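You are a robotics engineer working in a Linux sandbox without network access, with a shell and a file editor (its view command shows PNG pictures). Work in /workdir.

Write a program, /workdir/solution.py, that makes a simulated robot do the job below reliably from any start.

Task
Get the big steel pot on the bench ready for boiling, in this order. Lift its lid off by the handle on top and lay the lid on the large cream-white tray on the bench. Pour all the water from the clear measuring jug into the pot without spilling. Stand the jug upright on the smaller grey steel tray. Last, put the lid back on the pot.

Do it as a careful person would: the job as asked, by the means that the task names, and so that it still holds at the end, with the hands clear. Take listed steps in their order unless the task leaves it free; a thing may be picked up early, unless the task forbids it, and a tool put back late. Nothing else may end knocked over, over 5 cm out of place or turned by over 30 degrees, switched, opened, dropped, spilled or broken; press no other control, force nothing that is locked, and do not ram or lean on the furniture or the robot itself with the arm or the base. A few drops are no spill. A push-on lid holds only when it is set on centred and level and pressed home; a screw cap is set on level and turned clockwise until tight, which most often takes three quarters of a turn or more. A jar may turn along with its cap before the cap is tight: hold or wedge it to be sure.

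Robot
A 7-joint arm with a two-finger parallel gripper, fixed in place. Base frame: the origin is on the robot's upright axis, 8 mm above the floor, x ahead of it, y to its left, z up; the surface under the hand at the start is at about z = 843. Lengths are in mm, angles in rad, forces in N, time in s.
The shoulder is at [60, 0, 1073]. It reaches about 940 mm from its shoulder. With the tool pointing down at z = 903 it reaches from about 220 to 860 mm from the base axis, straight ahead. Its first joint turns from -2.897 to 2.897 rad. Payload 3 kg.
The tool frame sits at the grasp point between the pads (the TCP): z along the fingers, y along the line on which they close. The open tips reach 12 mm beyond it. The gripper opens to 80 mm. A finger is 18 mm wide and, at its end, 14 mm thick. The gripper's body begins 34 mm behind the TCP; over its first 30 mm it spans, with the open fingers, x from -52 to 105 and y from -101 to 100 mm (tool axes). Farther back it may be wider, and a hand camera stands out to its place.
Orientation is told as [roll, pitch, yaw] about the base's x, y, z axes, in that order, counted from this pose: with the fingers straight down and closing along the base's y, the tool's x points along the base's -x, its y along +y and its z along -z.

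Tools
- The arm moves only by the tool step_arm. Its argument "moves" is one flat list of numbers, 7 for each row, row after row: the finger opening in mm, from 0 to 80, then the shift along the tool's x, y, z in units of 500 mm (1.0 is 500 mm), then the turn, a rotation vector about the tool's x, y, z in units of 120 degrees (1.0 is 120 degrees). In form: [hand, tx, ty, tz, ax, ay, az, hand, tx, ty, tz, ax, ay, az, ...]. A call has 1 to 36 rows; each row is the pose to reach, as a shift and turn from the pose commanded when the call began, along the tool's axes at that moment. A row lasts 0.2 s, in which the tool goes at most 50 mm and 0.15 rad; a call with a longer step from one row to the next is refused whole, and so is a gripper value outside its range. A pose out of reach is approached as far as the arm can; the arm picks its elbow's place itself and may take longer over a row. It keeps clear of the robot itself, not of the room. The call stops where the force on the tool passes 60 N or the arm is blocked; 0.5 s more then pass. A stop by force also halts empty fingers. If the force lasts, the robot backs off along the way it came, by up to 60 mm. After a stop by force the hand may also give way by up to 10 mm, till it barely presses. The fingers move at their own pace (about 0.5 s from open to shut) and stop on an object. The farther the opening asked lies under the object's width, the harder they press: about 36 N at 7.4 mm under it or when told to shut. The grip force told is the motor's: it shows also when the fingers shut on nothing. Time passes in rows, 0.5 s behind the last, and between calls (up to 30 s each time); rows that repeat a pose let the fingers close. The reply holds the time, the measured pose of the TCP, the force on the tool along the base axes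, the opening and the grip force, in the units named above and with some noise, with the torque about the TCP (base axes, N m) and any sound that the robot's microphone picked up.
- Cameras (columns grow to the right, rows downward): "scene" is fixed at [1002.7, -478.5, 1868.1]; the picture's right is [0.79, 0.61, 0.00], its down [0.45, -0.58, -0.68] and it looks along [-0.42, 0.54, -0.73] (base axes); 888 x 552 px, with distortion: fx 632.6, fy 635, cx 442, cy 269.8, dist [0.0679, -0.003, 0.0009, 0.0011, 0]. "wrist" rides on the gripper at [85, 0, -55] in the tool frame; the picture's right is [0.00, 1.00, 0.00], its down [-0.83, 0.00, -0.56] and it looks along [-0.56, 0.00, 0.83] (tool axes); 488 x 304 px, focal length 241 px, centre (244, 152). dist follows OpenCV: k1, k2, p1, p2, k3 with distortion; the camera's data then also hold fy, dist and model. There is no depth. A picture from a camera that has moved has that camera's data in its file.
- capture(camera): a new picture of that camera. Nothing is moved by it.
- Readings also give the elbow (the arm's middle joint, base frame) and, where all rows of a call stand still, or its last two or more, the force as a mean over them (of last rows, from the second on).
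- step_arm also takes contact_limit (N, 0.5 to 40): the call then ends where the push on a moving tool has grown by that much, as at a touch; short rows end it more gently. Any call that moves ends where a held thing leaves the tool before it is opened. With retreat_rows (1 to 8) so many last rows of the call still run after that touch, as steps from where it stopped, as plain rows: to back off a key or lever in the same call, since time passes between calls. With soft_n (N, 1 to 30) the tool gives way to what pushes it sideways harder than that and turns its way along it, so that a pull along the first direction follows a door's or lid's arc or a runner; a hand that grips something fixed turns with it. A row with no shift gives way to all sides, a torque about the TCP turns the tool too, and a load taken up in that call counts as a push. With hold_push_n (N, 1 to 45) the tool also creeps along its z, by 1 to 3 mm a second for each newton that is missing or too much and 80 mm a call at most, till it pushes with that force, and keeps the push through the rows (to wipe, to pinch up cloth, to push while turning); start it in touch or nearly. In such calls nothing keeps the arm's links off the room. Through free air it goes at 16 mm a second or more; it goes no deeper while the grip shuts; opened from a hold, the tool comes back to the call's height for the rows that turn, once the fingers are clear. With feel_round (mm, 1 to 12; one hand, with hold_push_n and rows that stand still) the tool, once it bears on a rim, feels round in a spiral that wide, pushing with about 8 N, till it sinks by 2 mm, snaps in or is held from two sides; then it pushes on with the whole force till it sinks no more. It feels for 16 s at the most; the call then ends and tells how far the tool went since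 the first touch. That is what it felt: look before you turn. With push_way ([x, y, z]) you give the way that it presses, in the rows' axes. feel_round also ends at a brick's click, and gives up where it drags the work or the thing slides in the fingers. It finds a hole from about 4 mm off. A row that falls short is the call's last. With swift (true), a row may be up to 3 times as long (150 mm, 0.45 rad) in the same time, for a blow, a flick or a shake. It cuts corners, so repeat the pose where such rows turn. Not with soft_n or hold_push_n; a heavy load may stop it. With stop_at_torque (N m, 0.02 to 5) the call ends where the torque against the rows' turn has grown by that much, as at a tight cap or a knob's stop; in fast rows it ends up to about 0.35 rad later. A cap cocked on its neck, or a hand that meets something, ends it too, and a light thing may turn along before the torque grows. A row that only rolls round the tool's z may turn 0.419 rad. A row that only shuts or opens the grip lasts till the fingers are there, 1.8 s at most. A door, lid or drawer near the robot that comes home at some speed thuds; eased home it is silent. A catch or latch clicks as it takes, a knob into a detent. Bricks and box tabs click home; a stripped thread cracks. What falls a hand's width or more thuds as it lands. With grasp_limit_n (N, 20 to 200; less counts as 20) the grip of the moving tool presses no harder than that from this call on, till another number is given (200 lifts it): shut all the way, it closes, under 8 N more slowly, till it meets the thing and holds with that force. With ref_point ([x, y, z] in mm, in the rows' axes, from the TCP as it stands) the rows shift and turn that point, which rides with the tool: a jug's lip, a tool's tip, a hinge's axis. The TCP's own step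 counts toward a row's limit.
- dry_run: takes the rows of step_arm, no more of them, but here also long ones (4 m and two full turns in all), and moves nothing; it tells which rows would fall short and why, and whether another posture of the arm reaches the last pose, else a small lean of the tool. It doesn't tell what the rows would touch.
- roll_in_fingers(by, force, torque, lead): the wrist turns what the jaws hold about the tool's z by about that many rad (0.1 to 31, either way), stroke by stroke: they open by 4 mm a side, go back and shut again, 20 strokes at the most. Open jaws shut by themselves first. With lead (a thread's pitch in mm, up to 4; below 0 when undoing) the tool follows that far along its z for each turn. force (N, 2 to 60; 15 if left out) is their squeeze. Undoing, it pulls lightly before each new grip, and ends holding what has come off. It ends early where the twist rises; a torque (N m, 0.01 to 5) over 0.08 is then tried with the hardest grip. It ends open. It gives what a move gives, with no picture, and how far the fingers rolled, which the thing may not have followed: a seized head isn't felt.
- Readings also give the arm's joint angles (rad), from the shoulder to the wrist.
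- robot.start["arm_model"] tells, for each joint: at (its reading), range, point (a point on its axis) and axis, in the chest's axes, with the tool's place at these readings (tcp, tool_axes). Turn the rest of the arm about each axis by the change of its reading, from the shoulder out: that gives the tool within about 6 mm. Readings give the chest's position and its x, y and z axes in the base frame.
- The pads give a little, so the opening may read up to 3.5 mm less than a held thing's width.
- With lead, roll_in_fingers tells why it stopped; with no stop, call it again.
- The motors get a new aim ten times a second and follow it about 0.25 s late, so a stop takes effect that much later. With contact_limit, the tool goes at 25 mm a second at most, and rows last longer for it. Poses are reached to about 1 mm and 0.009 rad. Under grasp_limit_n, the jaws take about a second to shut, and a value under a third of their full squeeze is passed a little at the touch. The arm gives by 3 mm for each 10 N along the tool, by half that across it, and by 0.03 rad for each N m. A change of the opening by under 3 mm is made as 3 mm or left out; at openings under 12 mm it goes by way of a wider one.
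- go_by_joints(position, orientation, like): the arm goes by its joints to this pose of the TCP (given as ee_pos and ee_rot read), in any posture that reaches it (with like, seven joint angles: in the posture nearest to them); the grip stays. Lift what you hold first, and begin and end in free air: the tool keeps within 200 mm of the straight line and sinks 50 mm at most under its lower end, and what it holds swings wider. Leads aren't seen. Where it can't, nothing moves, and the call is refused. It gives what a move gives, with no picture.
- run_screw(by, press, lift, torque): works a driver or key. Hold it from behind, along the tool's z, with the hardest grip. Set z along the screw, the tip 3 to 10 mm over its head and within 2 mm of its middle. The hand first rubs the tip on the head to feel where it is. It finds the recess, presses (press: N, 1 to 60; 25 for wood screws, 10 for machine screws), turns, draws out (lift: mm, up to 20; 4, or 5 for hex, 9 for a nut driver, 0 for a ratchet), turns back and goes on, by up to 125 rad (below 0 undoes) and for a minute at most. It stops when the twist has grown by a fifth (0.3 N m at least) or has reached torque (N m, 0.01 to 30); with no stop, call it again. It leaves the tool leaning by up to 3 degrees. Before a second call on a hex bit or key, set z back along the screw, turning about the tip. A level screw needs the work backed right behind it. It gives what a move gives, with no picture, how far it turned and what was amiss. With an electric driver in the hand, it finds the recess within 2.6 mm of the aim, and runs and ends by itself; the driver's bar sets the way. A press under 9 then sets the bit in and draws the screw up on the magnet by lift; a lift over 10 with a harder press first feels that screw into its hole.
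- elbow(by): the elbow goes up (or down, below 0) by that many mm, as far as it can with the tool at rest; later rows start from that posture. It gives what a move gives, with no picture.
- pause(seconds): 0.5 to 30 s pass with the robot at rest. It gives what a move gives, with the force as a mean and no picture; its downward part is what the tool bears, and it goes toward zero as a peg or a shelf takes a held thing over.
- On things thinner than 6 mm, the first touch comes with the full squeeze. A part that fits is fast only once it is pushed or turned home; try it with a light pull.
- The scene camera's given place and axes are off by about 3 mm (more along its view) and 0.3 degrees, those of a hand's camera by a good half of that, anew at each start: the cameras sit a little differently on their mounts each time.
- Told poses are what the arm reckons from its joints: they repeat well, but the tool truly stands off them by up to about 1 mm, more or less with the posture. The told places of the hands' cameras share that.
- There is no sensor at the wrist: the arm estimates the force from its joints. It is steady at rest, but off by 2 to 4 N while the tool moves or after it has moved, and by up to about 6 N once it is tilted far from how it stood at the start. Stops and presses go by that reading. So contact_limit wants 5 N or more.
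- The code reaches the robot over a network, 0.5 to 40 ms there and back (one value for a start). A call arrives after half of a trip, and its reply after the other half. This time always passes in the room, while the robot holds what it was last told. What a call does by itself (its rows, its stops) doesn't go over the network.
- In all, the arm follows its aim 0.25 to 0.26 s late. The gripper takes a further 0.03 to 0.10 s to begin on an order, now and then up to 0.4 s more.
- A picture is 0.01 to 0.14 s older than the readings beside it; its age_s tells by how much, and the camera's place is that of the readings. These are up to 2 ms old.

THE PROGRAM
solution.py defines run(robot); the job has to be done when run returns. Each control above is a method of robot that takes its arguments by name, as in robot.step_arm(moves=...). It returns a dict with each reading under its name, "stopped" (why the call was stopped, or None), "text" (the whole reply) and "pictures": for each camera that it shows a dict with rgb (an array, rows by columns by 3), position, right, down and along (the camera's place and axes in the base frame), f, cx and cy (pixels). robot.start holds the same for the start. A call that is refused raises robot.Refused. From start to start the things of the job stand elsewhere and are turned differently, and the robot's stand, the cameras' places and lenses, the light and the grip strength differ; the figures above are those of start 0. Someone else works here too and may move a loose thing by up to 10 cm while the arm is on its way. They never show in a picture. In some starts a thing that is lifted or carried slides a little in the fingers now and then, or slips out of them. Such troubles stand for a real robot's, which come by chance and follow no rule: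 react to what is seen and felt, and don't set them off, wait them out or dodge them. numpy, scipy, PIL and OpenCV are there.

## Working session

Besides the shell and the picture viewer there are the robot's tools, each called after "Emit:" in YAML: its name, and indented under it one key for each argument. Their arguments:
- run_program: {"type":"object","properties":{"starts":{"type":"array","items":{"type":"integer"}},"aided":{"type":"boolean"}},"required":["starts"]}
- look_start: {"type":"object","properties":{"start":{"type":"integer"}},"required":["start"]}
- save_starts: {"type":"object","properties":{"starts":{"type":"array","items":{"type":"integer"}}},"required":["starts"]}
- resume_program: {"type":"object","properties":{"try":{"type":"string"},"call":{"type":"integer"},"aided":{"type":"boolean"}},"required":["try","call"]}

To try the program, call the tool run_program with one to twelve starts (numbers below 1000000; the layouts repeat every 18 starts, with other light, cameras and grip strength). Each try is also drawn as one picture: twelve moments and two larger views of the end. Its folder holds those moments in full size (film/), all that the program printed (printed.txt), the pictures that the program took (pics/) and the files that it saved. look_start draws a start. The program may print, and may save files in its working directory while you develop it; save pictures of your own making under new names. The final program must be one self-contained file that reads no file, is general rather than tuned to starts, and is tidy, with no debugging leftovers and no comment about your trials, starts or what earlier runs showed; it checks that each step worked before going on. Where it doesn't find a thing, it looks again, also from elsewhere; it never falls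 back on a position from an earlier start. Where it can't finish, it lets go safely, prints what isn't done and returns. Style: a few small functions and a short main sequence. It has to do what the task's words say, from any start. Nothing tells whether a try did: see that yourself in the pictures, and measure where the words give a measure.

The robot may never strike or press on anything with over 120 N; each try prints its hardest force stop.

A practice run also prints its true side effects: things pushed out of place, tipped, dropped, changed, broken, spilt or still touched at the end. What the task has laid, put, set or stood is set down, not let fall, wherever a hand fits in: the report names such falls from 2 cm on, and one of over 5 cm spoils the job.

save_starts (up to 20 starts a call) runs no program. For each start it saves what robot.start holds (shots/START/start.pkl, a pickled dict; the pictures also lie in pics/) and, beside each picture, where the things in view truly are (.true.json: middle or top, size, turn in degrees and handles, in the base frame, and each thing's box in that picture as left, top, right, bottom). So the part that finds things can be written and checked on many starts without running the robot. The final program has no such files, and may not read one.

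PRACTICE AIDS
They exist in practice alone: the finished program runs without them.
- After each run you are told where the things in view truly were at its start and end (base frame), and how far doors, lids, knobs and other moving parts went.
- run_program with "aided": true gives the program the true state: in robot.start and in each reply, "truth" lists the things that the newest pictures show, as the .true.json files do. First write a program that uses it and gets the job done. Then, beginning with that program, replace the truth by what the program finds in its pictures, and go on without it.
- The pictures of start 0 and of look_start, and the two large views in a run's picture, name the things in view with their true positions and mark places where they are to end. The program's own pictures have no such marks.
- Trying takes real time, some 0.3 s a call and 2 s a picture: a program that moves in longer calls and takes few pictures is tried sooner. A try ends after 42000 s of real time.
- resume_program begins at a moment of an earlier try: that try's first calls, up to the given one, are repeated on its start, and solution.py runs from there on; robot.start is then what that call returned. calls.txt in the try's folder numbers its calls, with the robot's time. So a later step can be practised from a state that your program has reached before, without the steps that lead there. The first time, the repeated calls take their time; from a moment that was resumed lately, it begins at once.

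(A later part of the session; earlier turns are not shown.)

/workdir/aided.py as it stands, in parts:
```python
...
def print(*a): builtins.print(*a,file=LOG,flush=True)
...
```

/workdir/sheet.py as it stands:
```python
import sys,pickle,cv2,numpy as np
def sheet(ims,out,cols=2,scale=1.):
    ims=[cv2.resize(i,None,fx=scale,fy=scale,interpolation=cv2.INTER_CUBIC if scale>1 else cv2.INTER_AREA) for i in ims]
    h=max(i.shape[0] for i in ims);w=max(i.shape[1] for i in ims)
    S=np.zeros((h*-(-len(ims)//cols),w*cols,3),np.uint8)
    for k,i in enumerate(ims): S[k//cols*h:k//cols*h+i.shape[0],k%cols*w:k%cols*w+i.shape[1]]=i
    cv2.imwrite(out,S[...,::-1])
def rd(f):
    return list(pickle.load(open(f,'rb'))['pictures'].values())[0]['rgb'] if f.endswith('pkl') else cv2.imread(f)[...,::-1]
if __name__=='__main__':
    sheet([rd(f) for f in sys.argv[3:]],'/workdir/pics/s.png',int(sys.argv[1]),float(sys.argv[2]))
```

Emit:
run_program:
  starts: [1000,1001,1002,1003,1004,1005,1006,1007,1008,1009]
  aided: false

```text
start 1000: the program ran to its end; ended at 262 s after 116 calls; force stops 0; side effects: none; picture: runs/035_start1000/film.png
truly, at the start (base frame, mm): stock pot lid middle [567.0, 419.0, 1068.0], turned -50.0 degrees; customer tray middle [271.0, 497.0, 856.0], turned -125.0 degrees; measuring jug middle [449.0, 113.0, 919.0], turned -116.0 degrees; stock pot middle [603.0, 376.0, 942.0], turned 40.0 degrees; greasy tray middle [735.0, -161.0, 861.0], turned 160.0 degrees
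truly, at the end (base frame, mm): stock pot lid middle [603.0, 375.0, 1061.0], turned -55.0 degrees; customer tray middle [272.0, 497.0, 856.0], turned -125.0 degrees; measuring jug middle [723.0, -158.0, 923.0], turned 166.0 degrees; stock pot middle [603.0, 376.0, 942.0], turned 40.0 degrees; greasy tray middle [735.0, -161.0, 861.0], turned 160.0 degrees
truly, parts that move: film wrapper power switch turns from 0 (shut) to 90 (open) degrees: 0 at the start, 0 to 0 on the way, 0 at the end; packing bench drawer one slides from 0 (shut) to 288 (open) mm: 0 at the start, 0 to 0 on the way, 0 at the end; packing bench drawer two slides from 0 (shut) to 288 (open) mm: 0 at the start, 0 to 0 on the way, 0 at the end; utensil steriliser door turns from 0 (shut) to 105 (open) degrees: 0 at the start, 0 to 0 on the way, 0 at the end
Done.

start 1001: the program ran to its end; ended at 276 s after 120 calls; force stops 0; side effects: none; picture: runs/035_start1001/film.png
truly, at the start (base frame, mm): stock pot lid middle [576.0, 415.0, 1072.0], turned -49.0 degrees; customer tray middle [230.0, 479.0, 861.0], turned 56.0 degrees; measuring jug middle [412.0, 143.0, 923.0], turned 130.0 degrees; stock pot middle [654.0, 395.0, 947.0], turned -153.0 degrees; greasy tray middle [797.0, -53.0, 866.0], turned -149.0 degrees
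truly, at the end (base frame, mm): stock pot lid middle [655.0, 395.0, 1065.0], turned -54.0 degrees; customer tray middle [230.0, 479.0, 861.0], turned 56.0 degrees; measuring jug middle [785.0, -54.0, 927.0], turned 175.0 degrees; stock pot middle [654.0, 395.0, 947.0], turned -153.0 degrees; greasy tray middle [797.0, -53.0, 866.0], turned -149.0 degrees
truly, parts that move: film wrapper power switch turns from 0 (shut) to 90 (open) degrees: 0 at the start, 0 to 0 on the way, 0 at the end; packing bench drawer two slides from 0 (shut) to 288 (open) mm: 0 at the start, 0 to 0 on the way, 0 at the end; packing bench drawer one slides from 0 (shut) to 288 (open) mm: 0 at the start, 0 to 0 on the way, 0 at the end; utensil steriliser door turns from 0 (shut) to 105 (open) degrees: 0 at the start, 0 to 0 on the way, 0 at the end
Done.

start 1002: the program ran to its end; ended at 359 s after 170 calls; force stops 0; side effects: spilled 5 ml or g; picture: runs/035_start1002/film.png
truly, at the start (base frame, mm): stock pot lid middle [581.0, 414.0, 1080.0], turned -43.0 degrees; customer tray middle [233.0, 419.0, 868.0], turned -42.0 degrees; measuring jug middle [515.0, 82.0, 931.0], turned 63.0 degrees; stock pot middle [666.0, 397.0, 954.0], turned -37.0 degrees; greasy tray middle [758.0, -127.0, 873.0], turned -119.0 degrees
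truly, at the end (base frame, mm): stock pot lid middle [670.0, 394.0, 1073.0], turned -50.0 degrees; customer tray middle [233.0, 419.0, 868.0], turned -42.0 degrees; measuring jug middle [749.0, -121.0, 935.0], turned 155.0 degrees; stock pot middle [668.0, 394.0, 954.0], turned -37.0 degrees; greasy tray middle [758.0, -127.0, 873.0], turned -119.0 degrees
truly, parts that move: film wrapper power switch turns from 0 (shut) to 90 (open) degrees: 0 at the start, 0 to 0 on the way, 0 at the end; packing bench drawer one slides from 0 (shut) to 288 (open) mm: 0 at the start, 0 to 0 on the way, 0 at the end; packing bench drawer two slides from 0 (shut) to 288 (open) mm: 0 at the start, 0 to 0 on the way, 0 at the end; utensil steriliser door turns from 0 (shut) to 105 (open) degrees: 0 at the start, 0 to 0 on the way, 0 at the end
Setback: stopped in row 17: the held thing left the tool; the commanded pose is now the measured one
Setback: the lid does not sit level in the pot
Done.

start 1003: the program ran to its end; ended at 224 s after 119 calls; force stops 0; side effects: kitchen jug tipped; spilled 267 ml or g; kitchen jug was dropped, not set down; something was spilt; picture: runs/035_start1003/film.png
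truly, at the start (base frame, mm): stock pot lid middle [471.0, 531.0, 1071.0], turned -38.0 degrees; customer tray middle [144.0, 554.0, 860.0], turned 151.0 degrees; measuring jug middle [449.0, 210.0, 922.0], turned -4.0 degrees; stock pot middle [559.0, 462.0, 946.0], turned 52.0 degrees; greasy tray middle [737.0, 61.0, 865.0], turned 153.0 degrees
truly, at the end (base frame, mm): stock pot lid middle [145.0, 555.0, 893.0], turned 41.0 degrees; customer tray middle [144.0, 554.0, 860.0], turned 151.0 degrees; measuring jug middle [397.0, 225.0, 898.0], turned -40.0 degrees; stock pot middle [559.0, 462.0, 946.0], turned 52.0 degrees; greasy tray middle [737.0, 61.0, 865.0], turned 153.0 degrees
truly, parts that move: film wrapper power switch turns from 0 (shut) to 90 (open) degrees: 0 at the start, 0 to 0 on the way, 0 at the end; packing bench drawer one slides from 0 (shut) to 288 (open) mm: 0 at the start, 0 to 0 on the way, 0 at the end; packing bench drawer two slides from 0 (shut) to 288 (open) mm: 0 at the start, 0 to 0 on the way, -0 at the end
Setback: stopped in row 8: the held thing left the tool; the commanded pose is now the measured one
Setback: the jug was not found
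Not done: pour the water into the pot; stand the jug on the steel tray; put the lid back on the pot

start 1004: the program ran to its end; ended at 266 s after 120 calls; force stops 0; side effects: none; picture: runs/035_start1004/film.png
truly, at the start (base frame, mm): stock pot lid middle [534.0, 454.0, 1070.0], turned -40.0 degrees; customer tray middle [243.0, 517.0, 858.0], turned 50.0 degrees; measuring jug middle [587.0, 72.0, 921.0], turned 43.0 degrees; stock pot middle [507.0, 362.0, 944.0], turned -46.0 degrees; greasy tray middle [781.0, -42.0, 863.0], turned -49.0 degrees
truly, at the end (base frame, mm): stock pot lid middle [505.0, 362.0, 1063.0], turned -43.0 degrees; customer tray middle [243.0, 517.0, 858.0], turned 50.0 degrees; measuring jug middle [772.0, -37.0, 925.0], turned 162.0 degrees; stock pot middle [507.0, 362.0, 944.0], turned -46.0 degrees; greasy tray middle [781.0, -42.0, 863.0], turned -49.0 degrees
truly, parts that move: film wrapper power switch turns from 0 (shut) to 90 (open) degrees: 0 at the start, 0 to 0 on the way, 0 at the end; packing bench drawer one slides from 0 (shut) to 288 (open) mm: 0 at the start, 0 to 0 on the way, 0 at the end; packing bench drawer two slides from 0 (shut) to 288 (open) mm: 0 at the start, 0 to 0 on the way, 0 at the end; utensil steriliser door turns from 0 (shut) to 105 (open) degrees: 0 at the start, 0 to 0 on the way, 0 at the end
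Done.

start 1005: the program ran to its end; ended at 273 s after 120 calls; force stops 0; side effects: none; picture: runs/035_start1005/film.png
truly, at the start (base frame, mm): stock pot lid middle [576.0, 384.0, 1074.0], turned -47.0 degrees; customer tray middle [277.0, 437.0, 862.0], turned 40.0 degrees; measuring jug middle [429.0, 110.0, 925.0], turned -122.0 degrees; stock pot middle [634.0, 331.0, 948.0], turned 120.0 degrees; greasy tray middle [737.0, -136.0, 867.0], turned 109.0 degrees
truly, at the end (base frame, mm): stock pot lid middle [633.0, 331.0, 1067.0], turned -53.0 degrees; customer tray middle [277.0, 437.0, 862.0], turned 40.0 degrees; measuring jug middle [724.0, -132.0, 929.0], turned 169.0 degrees; stock pot middle [634.0, 331.0, 948.0], turned 120.0 degrees; greasy tray middle [737.0, -136.0, 867.0], turned 109.0 degrees
truly, parts that move: film wrapper power switch turns from 0 (shut) to 90 (open) degrees: 0 at the start, 0 to 0 on the way, 0 at the end; packing bench drawer one slides from 0 (shut) to 288 (open) mm: 0 at the start, 0 to 0 on the way, 0 at the end; packing bench drawer two slides from 0 (shut) to 288 (open) mm: 0 at the start, 0 to 0 on the way, 0 at the end; utensil steriliser door turns from 0 (shut) to 105 (open) degrees: 0 at the start, 0 to 0 on the way, 0 at the end
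Done.

start 1006: the program ran to its end; ended at 319 s after 141 calls; force stops 0; side effects: none; picture: runs/035_start1006/film.png
truly, at the start (base frame, mm): stock pot lid middle [529.0, 353.0, 1062.0], turned -45.0 degrees; customer tray middle [215.0, 427.0, 851.0], turned 138.0 degrees; measuring jug middle [498.0, -23.0, 913.0], turned -117.0 degrees; stock pot middle [622.0, 366.0, 936.0], turned -124.0 degrees; greasy tray middle [731.0, -143.0, 856.0], turned -142.0 degrees
truly, at the end (base frame, mm): stock pot lid middle [621.0, 365.0, 1055.0], turned -49.0 degrees; customer tray middle [214.0, 426.0, 851.0], turned 138.0 degrees; measuring jug middle [722.0, -139.0, 917.0], turned 168.0 degrees; stock pot middle [622.0, 366.0, 936.0], turned -124.0 degrees; greasy tray middle [731.0, -143.0, 856.0], turned -142.0 degrees
truly, parts that move: film wrapper power switch turns from 0 (shut) to 90 (open) degrees: 0 at the start, 0 to 0 on the way, 0 at the end; packing bench drawer one slides from 0 (shut) to 288 (open) mm: 0 at the start, 0 to 0 on the way, 0 at the end; packing bench drawer two slides from 0 (shut) to 288 (open) mm: 0 at the start, 0 to 0 on the way, 0 at the end; utensil steriliser door turns from 0 (shut) to 105 (open) degrees: 0 at the start, 0 to 0 on the way, 0 at the end
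Setback: stopped in row 11: the held thing left the tool; the commanded pose is now the measured one
Done.

start 1007: the program ran to its end; ended at 266 s after 115 calls; force stops 0; side effects: none; picture: runs/035_start1007/film.png
truly, at the start (base frame, mm): stock pot lid middle [546.0, 465.0, 1068.0], turned -45.0 degrees; customer tray middle [192.0, 513.0, 857.0], turned -166.0 degrees; measuring jug middle [505.0, 91.0, 919.0], turned 135.0 degrees; stock pot middle [584.0, 427.0, 943.0], turned 45.0 degrees; greasy tray middle [769.0, -83.0, 862.0], turned 72.0 degrees
truly, at the end (base frame, mm): stock pot lid middle [585.0, 427.0, 1061.0], turned -49.0 degrees; customer tray middle [192.0, 513.0, 857.0], turned -166.0 degrees; measuring jug middle [759.0, -82.0, 923.0], turned 173.0 degrees; stock pot middle [584.0, 427.0, 943.0], turned 45.0 degrees; greasy tray middle [769.0, -83.0, 862.0], turned 72.0 degrees
truly, parts that move: film wrapper power switch turns from 0 (shut) to 90 (open) degrees: 0 at the start, 0 to 0 on the way, 0 at the end; packing bench drawer one slides from 0 (shut) to 288 (open) mm: 0 at the start, 0 to 0 on the way, 0 at the end; packing bench drawer two slides from 0 (shut) to 288 (open) mm: 0 at the start, 0 to 0 on the way, 0 at the end; utensil steriliser door turns from 0 (shut) to 105 (open) degrees: 0 at the start, 0 to 0 on the way, 0 at the end
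Done.

start 1008: the program ran to its end; ended at 266 s after 119 calls; force stops 0; side effects: none; picture: runs/035_start1008/film.png
truly, at the start (base frame, mm): stock pot lid middle [567.0, 285.0, 1064.0], turned -52.0 degrees; customer tray middle [224.0, 373.0, 852.0], turned -122.0 degrees; measuring jug middle [432.0, 37.0, 915.0], turned 122.0 degrees; stock pot middle [657.0, 289.0, 938.0], turned 37.0 degrees; greasy tray middle [698.0, -151.0, 857.0], turned -26.0 degrees
truly, at the end (base frame, mm): stock pot lid middle [656.0, 289.0, 1057.0], turned -55.0 degrees; customer tray middle [224.0, 373.0, 852.0], turned -122.0 degrees; measuring jug middle [687.0, -148.0, 919.0], turned 167.0 degrees; stock pot middle [657.0, 289.0, 938.0], turned 37.0 degrees; greasy tray middle [698.0, -151.0, 857.0], turned -26.0 degrees
truly, parts that move: film wrapper power switch turns from 0 (shut) to 90 (open) degrees: 0 at the start, 0 to 0 on the way, 0 at the end; packing bench drawer two slides from 0 (shut) to 288 (open) mm: 0 at the start, 0 to 0 on the way, 0 at the end; packing bench drawer one slides from 0 (shut) to 288 (open) mm: 0 at the start, 0 to 0 on the way, 0 at the end
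Done.

start 1009: the program ran to its end; ended at 279 s after 121 calls; force stops 0; side effects: none; picture: runs/035_start1009/film.png
truly, at the start (base frame, mm): stock pot lid middle [643.0, -190.0, 1078.0], turned -96.0 degrees; customer tray middle [542.0, 165.0, 867.0], turned -6.0 degrees; measuring jug middle [435.0, -194.0, 929.0], turned 97.0 degrees; stock pot middle [741.0, -194.0, 953.0], turned -15.0 degrees; greasy tray middle [332.0, -568.0, 872.0], turned -126.0 degrees
truly, at the end (base frame, mm): stock pot lid middle [742.0, -194.0, 1071.0], turned -94.0 degrees; customer tray middle [542.0, 165.0, 867.0], turned -6.0 degrees; measuring jug middle [329.0, -556.0, 933.0], turned 115.0 degrees; stock pot middle [741.0, -194.0, 953.0], turned -15.0 degrees; greasy tray middle [332.0, -568.0, 872.0], turned -126.0 degrees
truly, parts that move: film wrapper power switch turns from 0 (shut) to 90 (open) degrees: 0 at the start, 0 to 0 on the way, 0 at the end; packing bench drawer one slides from 0 (shut) to 288 (open) mm: 0 at the start, 0 to 0 on the way, 0 at the end; packing bench drawer two slides from 0 (shut) to 288 (open) mm: 0 at the start, 0 to 0 on the way, 0 at the end
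Done.
```

```bash
cd /workdir; cat runs/035_start1003/calls.txt | cut -c1-220 | sed -n 50,90p; ls runs/035_start1003 runs/035_start1003/film runs/035_start1003/pics
```

```text
50 108.9 s capture
51 111.3 s step_arm
52 111.3 s capture
53 115.4 s step_arm
54 115.4 s capture
55 116.3 s capture
56 118.7 s step_arm
57 118.7 s capture
58 122.8 s step_arm
59 122.8 s capture
60 125.0 s step_arm
61 125.0 s capture
62 131.3 s step_arm
63 132.5 s step_arm
64 133.6 s step_arm
65 135.5 s step_arm
66 136.4 s step_arm
67 137.5 s step_arm
68 138.8 s step_arm
69 139.9 s step_arm
70 142.6 s step_arm
71 145.3 s step_arm
72 145.3 s capture
73 149.5 s step_arm
74 149.5 s capture
75 150.4 s capture
76 152.8 s step_arm
77 152.9 s capture
78 157.0 s step_arm
79 157.0 s capture
80 159.8 s step_arm
81 159.8 s capture
82 162.2 s step_arm
83 162.2 s capture
84 164.5 s step_arm
85 164.5 s capture
86 165.7 s step_arm
87 165.7 s capture
88 165.7 s capture
89 173.4 s step_arm
90 178.1 s step_arm
runs/035_start1003:
calls.txt
film
film.png
pics
printed.txt
solution.py

runs/035_start1003/film:
00_0s.png
01_29s.png
02_51s.png
03_66s.png
04_81s.png
05_102s.png
06_116s.png
07_139s.png
08_160s.png
09_178s.png
10_207s.png
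11_224s.png

runs/035_start1003/pics:
000_scene.json
000_scene.png
000_wrist.json
000_wrist.png
002_wrist.json
002_wrist.png
004_wrist.json
004_wrist.png
007_wrist.json
007_wrist.png
009_wrist.json
009_wrist.png
010_scene.json
010_scene.png
013_wrist.json
013_wrist.png
015_wrist.json
015_wrist.png
016_scene.json
016_scene.png
019_wrist.json
019_wrist.png
021_wrist.json
021_wrist.png
025_wrist.json
025_wrist.png
028_wrist.json
028_wrist.png
030_wrist.json
030_wrist.png
038_scene.json
038_scene.png
048_wrist.json
048_wrist.png
050_wrist.json
050_wrist.png
053_wrist.json
053_wrist.png
055_wrist.json
055_wrist.png
059_wrist.json
059_wrist.png
062_wrist.json
062_wrist.png
064_wrist.json
064_wrist.png
067_wrist.json
067_wrist.png
068_scene.json
068_scene.png
070_wrist.json
070_wrist.png
073_wrist.json
073_wrist.png
075_wrist.json
075_wrist.png
088_wrist.json
088_wrist.png
091_wrist.json
091_wrist.png
092_scene.json
092_scene.png
094_wrist.json
094_wrist.png
096_wrist.json
096_wrist.png
099_wrist.json
099_wrist.png
101_wrist.json
101_wrist.png
103_wrist.json
103_wrist.png
105_wrist.json
105_wrist.png
106_scene.json
106_scene.png
110_wrist.json
110_wrist.png
112_wrist.json
112_wrist.png
114_wrist.json
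114_wrist.png
117_wrist.json
117_wrist.png
119_wrist.json
119_wrist.png
121_wrist.json
121_wrist.png
122_scene.json
122_scene.png
124_wrist.json
124_wrist.png
126_wrist.json
126_wrist.png
129_wrist.json
129_wrist.png
131_wrist.json
131_wrist.png
132_scene.json
132_scene.png
134_wrist.json
134_wrist.png
136_wrist.json
136_wrist.png
```

View /workdir/runs/035_start1003/film.png

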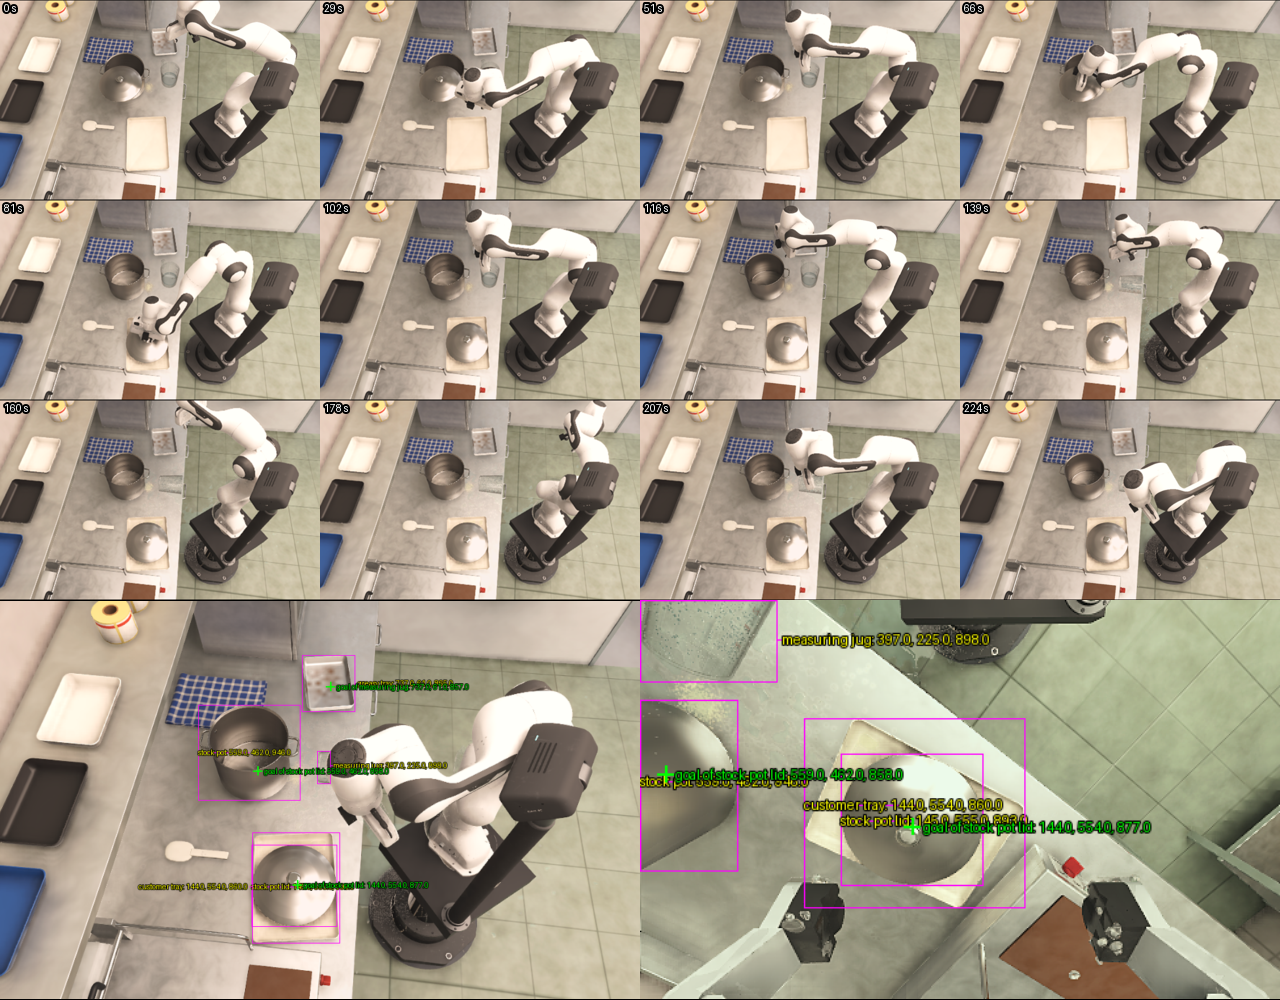

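View /workdir/runs/035_start1002/film.png

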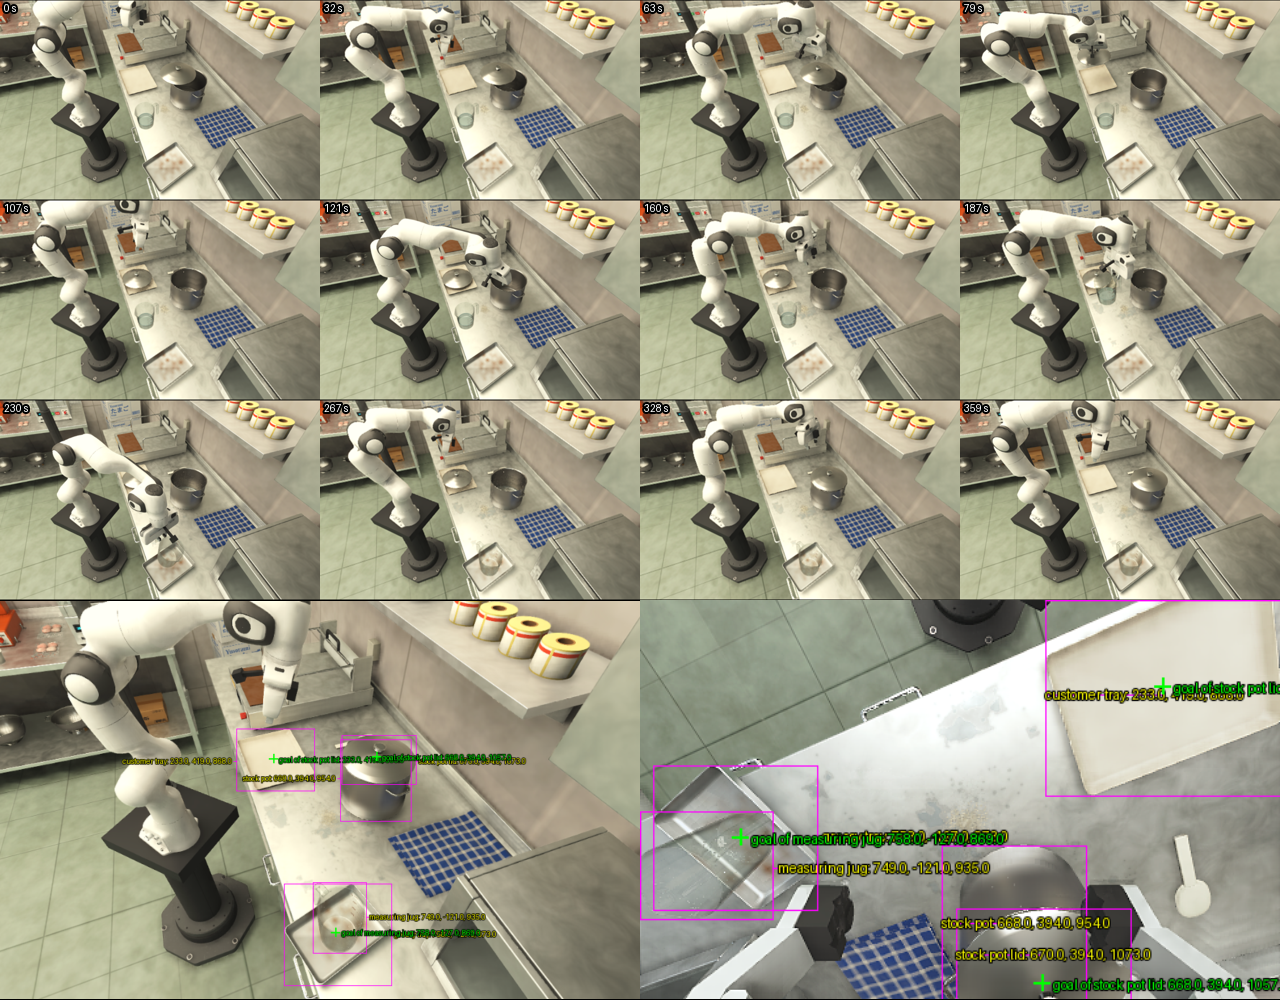

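```bash
cd /workdir; cp solution.py final_v035.py; cat runs/035_start1002/calls.txt | cut -c1-220 | sed -n 56,170p | tr '\n' ';' | sed 's/step_arm/S/g; s/capture/c/g'; echo; cat runs/035_start1006/calls.txt | tr '\n' ';' | sed 's/step_arm/S/g; s/capture/c/g'; echo; cat spy.py; cat dry.py; cat wet.py; ls runs | cut -c1-3 | uniq -c | tail -20
```

```text
56 121.4 s c;57 124.3 s S;58 124.3 s c;59 128.5 s S;60 128.5 s c;61 133.9 s S;62 133.9 s c;63 140.3 s S;64 141.6 s S;65 142.8 s S;66 146.5 s S;67 147.4 s S;68 148.5 s S;69 149.9 s S;70 150.8 s S;71 153.1 s S;72 156.2 s S;73 156.2 s c;74 160.4 s S;75 160.4 s c;76 161.3 s c;77 164.4 s S;78 164.5 s c;79 168.6 s S;80 168.7 s c;81 170.7 s S;82 170.7 s c;83 177.1 s S;84 178.4 s S;85 179.5 s S;86 187.0 s S;87 190.2 s S;88 190.2 s c;89 193.2 s S;90 193.2 s c;91 201.1 s S;92 209.1 s S;93 214.6 s S;94 219.2 s S;95 221.5 s S;96 221.5 s c;97 227.5 s S;98 227.5 s c;99 229.8 s S;100 229.9 s c;101 229.9 s c;102 230.0 s c;103 231.7 s S;104 235.4 s S;105 236.3 s S;106 237.7 s S;107 239.0 s S;108 245.1 s S;109 245.2 s c;110 249.3 s S;111 249.3 s c;112 250.1 s c;113 250.2 s c;114 255.1 s S;115 258.1 s S;116 258.1 s c;117 262.2 s S;118 262.3 s c;119 266.7 s S;120 266.7 s c;121 270.9 s S;122 270.9 s c;123 273.9 s S;124 273.9 s c;125 278.1 s S;126 279.2 s S;127 280.3 s S;128 287.5 s S;129 292.8 s S;130 292.8 s c;131 293.7 s S;132 297.2 s S;133 298.1 s S;134 299.3 s S;135 300.4 s S;136 302.9 s S;137 303.0 s c;138 307.1 s S;139 307.1 s c;140 308.8 s S;141 309.8 s S;142 310.7 s S;143 313.4 s S;144 315.5 s go_by_joints;145 318.2 s S;146 318.2 s c;147 322.4 s S;148 322.4 s c;149 324.2 s S;150 324.2 s c;151 328.3 s S;152 328.4 s c;153 331.4 s S;154 331.5 s c;155 335.7 s S;156 336.8 s S;157 337.9 s S;158 339.9 s S;159 340.6 s S;160 340.6 s c;161 341.6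 s S;162 345.5 s S;163 346.5 s S;164 347.6 s S;165 348.7 s S;166 351.2 s S;167 351.3 s c;168 355.4 s S;169 355.5 s c;170 359.3 s S;
1 4.0 s S;2 4.0 s c;3 6.5 s S;4 6.5 s c;5 8.9 s S;6 8.9 s c;7 11.0 s S;8 11.0 s c;9 11.1 s c;10 31.1 s S;11 31.1 s c;12 35.3 s S;13 35.4 s c;14 36.5 s c;15 42.7 s S;16 42.8 s c;17 47.0 s S;18 47.0 s c;19 53.9 s S;20 56.4 s S;21 56.5 s c;22 60.7 s S;23 60.7 s c;24 64.1 s S;25 64.2 s c;26 68.4 s S;27 69.5 s S;28 70.7 s S;29 72.4 s S;30 77.5 s S;31 77.5 s c;32 80.3 s S;33 84.2 s S;34 85.2 s S;35 86.3 s S;36 87.6 s S;37 88.9 s S;38 91.2 s S;39 91.2 s c;40 95.4 s S;41 95.4 s c;42 96.8 s S;43 96.8 s c;44 101.0 s S;45 101.0 s c;46 105.8 s S;47 108.4 s S;48 108.4 s c;49 112.5 s S;50 112.6 s c;51 114.6 s S;52 114.6 s c;53 118.8 s S;54 118.8 s c;55 119.7 s c;56 123.2 s S;57 123.2 s c;58 127.4 s S;59 127.4 s c;60 133.2 s S;61 133.2 s c;62 139.7 s S;63 141.2 s S;64 142.4 s S;65 144.9 s S;66 145.8 s S;67 146.9 s S;68 148.3 s S;69 149.6 s S;70 152.7 s S;71 155.4 s S;72 155.4 s c;73 159.6 s S;74 159.6 s c;75 160.5 s c;76 165.0 s S;77 165.1 s c;78 169.2 s S;79 169.2 s c;80 172.0 s S;81 172.1 s c;82 178.5 s S;83 179.9 s S;84 181.0 s S;85 188.5 s S;86 193.1 s S;87 197.6 s S;88 197.6 s c;89 200.0 s S;90 200.0 s c;91 207.9 s S;92 215.7 s S;93 221.2 s S;94 225.6 s S;95 227.7 s S;96 227.7 s c;97 233.9 s S;98 233.9 s c;99 236.3 s S;100 236.3 s c;101 236.3 s c;102 236.4 s c;103 237.7 s S;104 241.1 s S;105 242.0 s S;106 243.3 s S;107 244.7 s S;108 247.0 s S;109 247.0 s c;110 251.2 s S;111 251.2 s c;112 252.0 s c;113 252.1 s c;114 257.0 s S;115 258.8 s go_by_joints;116 261.5 s S;117 261.5 s c;118 265.7 s S;119 265.7 s c;120 270.6 s S;121 270.6 s c;122 274.8 s S;123 274.8 s c;124 280.4 s S;125 280.4 s c;126 284.6 s S;127 285.7 s S;128 287.4 s S;129 294.7 s S;130 300.1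 s S;131 300.1 s c;132 301.0 s S;133 304.8 s S;134 306.1 s S;135 307.2 s S;136 308.4 s S;137 310.9 s S;138 310.9 s c;139 315.1 s S;140 315.1 s c;141 318.8 s S;


# ---- development logging (not part of the final program)
import time as _time, json as _json
np.set_printoptions(precision=1, suppress=True, linewidth=200)
_LOG = None; _T0 = _time.time()
_NAMES = {'lid': 'stock pot lid', 'pot': 'stock pot', 'jug': 'measuring jug', 'cream tray': 'customer tray', 'steel tray': 'greasy tray'}
def log(*a):
    global _LOG
    _LOG = _LOG or open('log.txt', 'w'); print(*a, file=_LOG, flush=True)
class _Out(BaseException): pass
class _Spy:
    n = 0; pics = 0; t = 0; T = {}; first = {}
    def __init__(s, r): s.r = r; s.start = r.start; s.Refused = r.Refused; s.note(r.start)
    def note(s, o):
        for t in o.get('truth', []):
            n = t['name']
            if n in _NAMES.values():
                if n in _Spy.T:
                    d = np.array(t['centre']) - _Spy.T[n]['centre']
                    if np.linalg.norm(d) > 8 and (o.get('finger_gap', 0) > 55 or 'tray' in n or n == 'stock pot'): log('MOVED', n, d, _Spy.t)
                _Spy.T[n] = t; _Spy.first.setdefault(n, t)
    def __getattr__(s, name):
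        def f(**k):
            if _time.time() - _T0 > WALL: raise _Out()
            o = getattr(s.r, name)(**k); _Spy.n += 1; s.note(o)
            if name == 'capture': _Spy.pics += 1
            else:
                _Spy.t = o['time']
                log(f" c{_Spy.n} {name[:4]} t{o['time']} w{_time.time() - _T0:.0f}", o['ee_pos'], np.degrees(o['ee_rot']), 'F', o['contact_force'], 'gap', o['finger_gap'], f"g{o['gripper_force']:.0f} jt{_Spy.T.get('measuring jug', {}).get('tilt')}", 'q', np.array(o['joint angles']), (o['stopped'] or '')[:70], o.get('heard', ''))
            return o
        return f
def _true(shape):
    t = _Spy.T.get(_NAMES[shape.name])
    if not t: return None
    c = np.array(t['centre']); c[2] -= t['size'][2] / 2
    if shape is JUG: c -= 14 * heading(t['yaw'])
    return np.array([*c, t['yaw'], t['tilt'], 0])
_find = find
def find(shape, views, guesses, free):
    p, s = _find(shape, views, guesses, free); t = _true(shape)
    log('FIND', shape.name, len(views), 'views', p, f'{s:.2f} c{_Spy.n} pic{_Spy.pics}', '' if t is None else f'err {apart(p, t):.1f} {p[2] - t[2]:.1f} truetilt {t[4]}'); return p, s
def _true_sag(job):
    t = _Spy.T.get('measuring jug')
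    if not t: return ''
    h = job.arm.pose; yaw = h[YAW] + (0 if job.backhand else 180)
    rel = (np.array(t['centre']) - h[:3]) @ turn(yaw)
    comp = (h[PITCH] if job.backhand else -h[PITCH]) - JUG_LEAN
    return round(comp + t['tilt'] * (1 if np.degrees(np.arctan2(-rel[2], -rel[0])) > 50.2 else -1))
_release = Arm.release
def _rel(self):
    log('RELEASE', {k: _Spy.T[k]['tilt'] for k in ('measuring jug', 'stock pot lid') if k in _Spy.T}); _release(self)
Arm.release = _rel
def _wrap(cls, name):
    f = getattr(cls, name)
    def g(self, *a, **k):
        r = f(self, *a, **k); log('RET', name, [getattr(x, 'name', getattr(x, '__name__', '')) for x in a], r, f"{self.sag} {_true_sag(self)}" if name == 'carry_jug' else ''); return r
    setattr(cls, name, g)
_wrap(Bench, 'update_place'); _wrap(Job, 'carry_jug'); _wrap(Job, 'attempt')
_run = run
def run(robot):
    try: _run(_Spy(robot))
    except _Out: print('cut off by the wall-clock guard')
    if _Spy.first: _json.dump(dict(first=_Spy.first, last=_Spy.T), open('truth.json', 'w'))
    print('time', _Spy.t, 'wall', round(_time.time() - _T0))
WALL = 1500
_pp = Job.pouring_path
Job.pouring_path = lambda self, yaw: _pp(self, yaw)[:4]    # rehearsal: no water is poured
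WALL = 2000
_pp = Job.pouring_path    # rehearsal: the water is poured beside the pot, to practise with the empty jug
Job.pouring_path = lambda self, yaw: [p - [*np.interp(i, [0, 20], [60, 200]) * heading(bearing(self.bench.places[POT])), 0, 0, 0] for i, p in enumerate(_pp(self, yaw))]
      1 016
      1 017
     12 018
      1 019
      4 020
     12 021
      1 022
      1 023
      1 024
      1 025
      1 026
      4 027
      6 028
      8 029
      1 030
      1 031
      4 032
      1 033
      2 034
     10 035
```

```bash
cd /workdir; cat > probe.py <<'EOF'
def run(robot):
    r = robot.start
    print(r["text"])
    for i in range(2):
        robot.capture(camera="wrist"); robot.capture(camera="scene")
        r = robot.pause(seconds=1.0)
        print(r["text"])
    robot.capture(camera="wrist"); robot.capture(camera="scene")
EOF
cp probe.py solution.py
```

```text
(no output)
```

Emit:
resume_program:
  try: "035_start1003"
  call: 65
  aided: true

```text
start 1003: the program ran to its end; ended at 139 s after 8 calls; force stops 0; side effects: kitchen jug tipped; spilled 202 ml or g; something was spilt; picture: runs/036_start1003/film.png
truly, at the start (base frame, mm): stock pot lid middle [471.0, 531.0, 1071.0], turned -38.0 degrees; customer tray middle [144.0, 554.0, 860.0], turned 151.0 degrees; measuring jug middle [449.0, 210.0, 922.0], turned -4.0 degrees; stock pot middle [559.0, 462.0, 946.0], turned 52.0 degrees; greasy tray middle [737.0, 61.0, 865.0], turned 153.0 degrees
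truly, at the end (base frame, mm): stock pot lid middle [145.0, 555.0, 893.0], turned 41.0 degrees; customer tray middle [144.0, 554.0, 860.0], turned 151.0 degrees; measuring jug middle [363.0, 373.0, 910.0], turned -6.0 degrees; stock pot middle [559.0, 462.0, 946.0], turned 52.0 degrees; greasy tray middle [737.0, 61.0, 865.0], turned 153.0 degrees; packing bench drawer one middle [461.0, 239.0, 722.0], slid to 0.0 (shut 0.0, open 288.0); packing bench drawer two middle [747.0, 15.0, 722.0], slid to 0.0 (shut 0.0, open 288.0)
truly, parts that move: film wrapper power switch turns from 0 (shut) to 90 (open) degrees: 0 at the start, 0 to 0 on the way, 0 at the end; packing bench drawer one slides from 0 (shut) to 288 (open) mm: 0 at the start, 0 to 0 on the way, 0 at the end; packing bench drawer two slides from 0 (shut) to 288 (open) mm: 0 at the start, 0 to 0 on the way, 0 at the end
time: 135.5
ee_pos: [501.1, 204.3, 1034.7]
ee_rot: [0.001, 0.213, -0.086]
contact_force: [-0.2, -1.2, -2.6]
torque: [0.27, 0.15, -0.03]
finger_gap: 0.0
gripper_force: 30.5
joint angles: [-0.024, -0.042, 0.419, 2.18, 0.126, 1.19, 0.421]
elbow: [123.0, 32.1, 1392.0]
joints allow a turn about the tool's z of: [1.571, -4.014]
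chest position: [-0.2, -0.0, 1072.8]
chest axes: [[1.0, 0.0, 0.0001], [0.0, 1.0, 0.0], [-0.0001, 0.0, 1.0]]
stopped in row 8: the held thing left the tool; the commanded pose is now the measured one
time: 137.0
ee_pos: [501.1, 204.4, 1034.9]
ee_rot: [0.001, 0.213, -0.086]
contact_force: [0.9, -0.7, -2.4]
mean force: [0.54, -0.71, -2.68]
torque: [0.22, 0.25, -0.02]
finger_gap: 0.0
gripper_force: 30.5
joint angles: [-0.024, -0.042, 0.419, 2.18, 0.126, 1.194, 0.421]
elbow: [123.0, 32.1, 1392.0]
chest position: [-0.1, -0.0, 1072.8]
chest axes: [[1.0, 0.0, 0.0], [0.0, 1.0, 0.0], [0.0, 0.0, 1.0]]
time: 138.5
ee_pos: [501.1, 204.3, 1034.8]
ee_rot: [0.001, 0.213, -0.086]
contact_force: [0.4, -1.0, -0.7]
mean force: [0.42, -1.0, -0.77]
torque: [0.23, 0.12, 0.03]
finger_gap: 0.0
gripper_force: 30.2
joint angles: [-0.024, -0.042, 0.419, 2.18, 0.126, 1.192, 0.421]
elbow: [123.0, 32.1, 1392.0]
chest position: [-0.1, -0.0, 1072.8]
chest axes: [[1.0, 0.0, 0.0], [0.0, 1.0, 0.0], [0.0, 0.0, 1.0]]
```

```bash
cd /workdir; cp final.py solution.py; ls runs/036_start1003/pics | tail -20; ls runs/036_start1003/film; python3 sheet.py 3 1 $(ls runs/036_start1003/pics/*_wrist.png | tail -6)
```

```text
083_wrist.json
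083_wrist.png
084_scene.json
084_scene.png
086_wrist.json
086_wrist.png
087_scene.json
087_scene.png
089_wrist.json
089_wrist.png
090_scene.json
090_scene.png
00_0s.png
01_29s.png
02_41s.png
03_51s.png
04_66s.png
05_81s.png
06_93s.png
07_109s.png
08_123s.png
09_131s.png
10_137s.png
11_139s.png
```

View /workdir/pics/s.png

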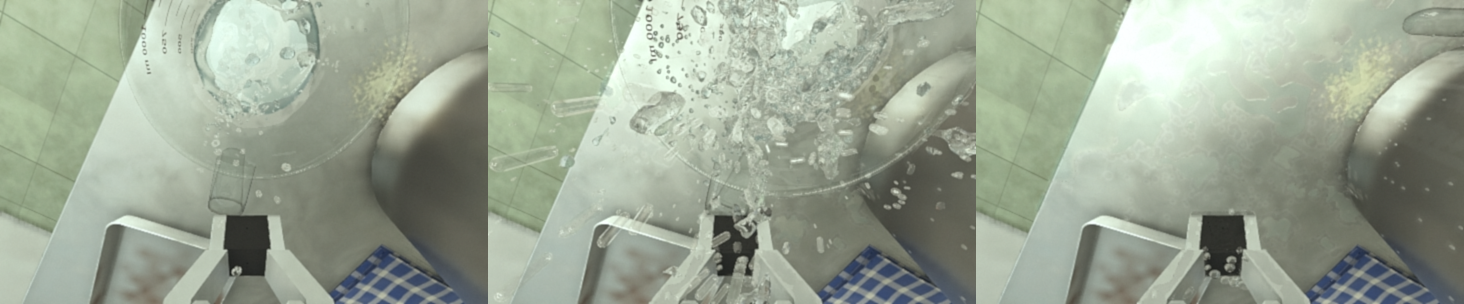

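```bash
cd /workdir; cat > probe.py <<'EOF'
import time
def run(robot):
    t0=time.time()
    for i in range(12):
        r = robot.capture(camera="wrist")
        j = [t for t in r["truth"] if t["name"]=="measuring jug"]
        print(i, r.get("time"), [(t["centre"], t["yaw"], t["tilt"]) for t in j], round(time.time()-t0))
        time.sleep(0.07)
EOF
cp probe.py solution.py
```

```text
(no output)
```

Emit:
resume_program:
  try: "035_start1003"
  call: 65
  aided: true

```text
start 1003: the program ran to its end; ended at 136 s after 12 calls; force stops 0; side effects: kitchen jug tipped; spilled 184 ml or g; something was spilt; picture: runs/037_start1003/film.png
truly, at the start (base frame, mm): stock pot lid middle [471.0, 531.0, 1071.0], turned -38.0 degrees; customer tray middle [144.0, 554.0, 860.0], turned 151.0 degrees; measuring jug middle [449.0, 210.0, 922.0], turned -4.0 degrees; stock pot middle [559.0, 462.0, 946.0], turned 52.0 degrees; greasy tray middle [737.0, 61.0, 865.0], turned 153.0 degrees
truly, at the end (base frame, mm): stock pot lid middle [145.0, 555.0, 893.0], turned 41.0 degrees; customer tray middle [144.0, 554.0, 860.0], turned 151.0 degrees; measuring jug middle [458.0, 206.0, 938.0], turned -12.0 degrees; stock pot middle [559.0, 462.0, 946.0], turned 52.0 degrees; greasy tray middle [737.0, 61.0, 865.0], turned 153.0 degrees; packing bench drawer one middle [461.0, 239.0, 722.0], slid to 0.0 (shut 0.0, open 288.0); packing bench drawer two middle [747.0, 15.0, 722.0], slid to 0.0 (shut 0.0, open 288.0)
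truly, parts that move: packing bench drawer one slides from 0 (shut) to 288 (open) mm: 0 at the start, 0 to 0 on the way, 0 at the end; packing bench drawer two slides from 0 (shut) to 288 (open) mm: 0 at the start, 0 to 0 on the way, 0 at the end
0 None [([447.0, 215.0, 926.0], -19.0, 1)] 1
1 None [([450.0, 212.0, 925.0], -18.0, 2)] 9
2 None [([451.0, 212.0, 926.0], -18.0, 2)] 16
3 None [([451.0, 211.0, 927.0], -18.0, 1)] 25
4 None [([452.0, 214.0, 925.0], -17.0, 3)] 32
5 None [([455.0, 220.0, 927.0], -17.0, 1)] 38
6 None [([456.0, 221.0, 928.0], -18.0, 2)] 45
7 None [([453.0, 221.0, 927.0], -15.0, 5)] 52
8 None [([455.0, 217.0, 930.0], -18.0, 3)] 58
9 None [([454.0, 213.0, 933.0], -17.0, 2)] 65
10 None [([453.0, 207.0, 931.0], -14.0, 10)] 73
11 None [([458.0, 206.0, 938.0], -12.0, 4)] 83
```

```bash
cd /workdir; cp final.py solution.py; tail -12 runs/037_start1003/calls.txt; python3 sheet.py 4 0.7 $(ls runs/037_start1003/pics/*_wrist.png | tail -12)
```

```text
66 135.5 s capture
67 135.6 s capture
68 135.7 s capture
69 135.7 s capture
70 135.8 s capture
71 135.9 s capture
72 136.0 s capture
73 136.1 s capture
74 136.1 s capture
75 136.2 s capture
76 136.3 s capture
77 136.4 s capture
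```

View /workdir/pics/s.png

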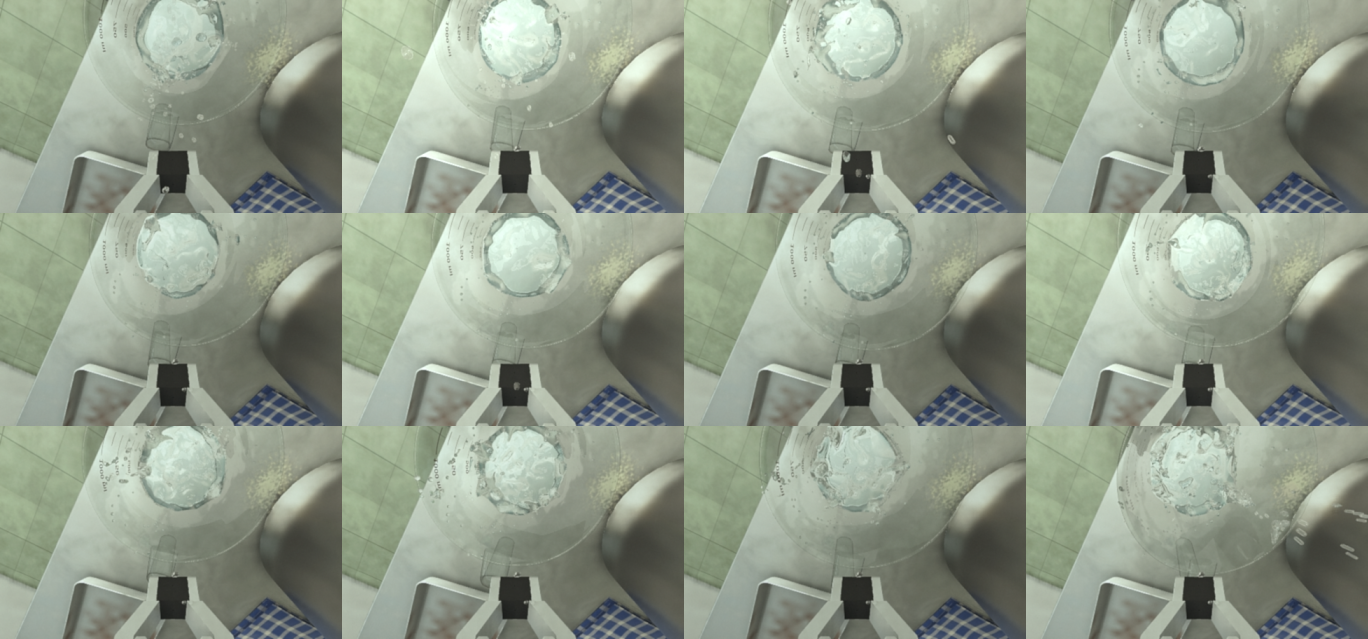

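```bash
cd /workdir; cat > slips.py <<'EOF'
import glob,re
n=0;tot=0
for f in sorted(glob.glob('runs/*/log.txt')):
    L=open(f).read().splitlines(); tot+=1
    for i,l in enumerate(L):
        if 'left the tool' in l:
            prev=[x for x in L[:i] if ' gap ' in x]
            if not prev: continue
            g=float(re.search(r'gap ([\d.]+)',prev[-1]).group(1))
            if g<30:
                b=[x for x in L[:i] if x.startswith('FIND jug 2')]
                a=[x for x in L[i:] if x.startswith('FIND jug 2')]
                z=lambda s: float(re.search(r'\[([^\]]*)\]',s).group(1).split(',')[2])
                P=lambda s: [float(v) for v in re.search(r'\[([^\]]*)\]',s).group(1).split()]
                d=''
                if a and b:
                    import numpy as np
                    A,B=np.array(P(a[0])),np.array(P(b[-1])); y=np.radians(B[3]); dd=A-B
                    d=(round(dd[0]*np.cos(y)+dd[1]*np.sin(y)),round(-dd[0]*np.sin(y)+dd[1]*np.cos(y)),round((dd[3]+180)%360-180))
                try: dz=round(z(l)-z(prev[-1]))
                except Exception: dz=None
                print(f[5:-8], re.search(r'row \d+',l).group(0), 'dz',dz, d, [re.search(r'jt\S*',x).group(0) for x in L[i:i+6] if ' jt' in x], re.search(r' g\d+',l) and re.search(r' g\d+',l).group(0))
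print(tot)
EOF
python3 slips.py; ls runs | cut -c1-3 | uniq -c | tr '\n' ' '
```

```text
007_start11 row 5 dz None  [] None
007_start11 row 7 dz None  [] None
007_start17 row 5 dz None  [] None
018_start307 row 8 dz 46 (11, 4, -11) [] None
021_start313 row 29 dz 183 (125, -105, -28) [] None
029_start321 row 6 dz 34 (-5, -1, 1) [] None
032_start333 row 8 dz 45 (7, -5, -24) [] None
82
      1 002       1 003       2 004       2 005       2 006      12 007       2 008       2 009       9 010       3 012       3 013       8 014       5 015       1 016       1 017      12 018       1 019       4 020      12 021       1 022       1 023       1 024       1 025       1 026       4 027       6 028       8 029       1 030       1 031       4 032       1 033       2 034      10 035       1 036       1 037 
```

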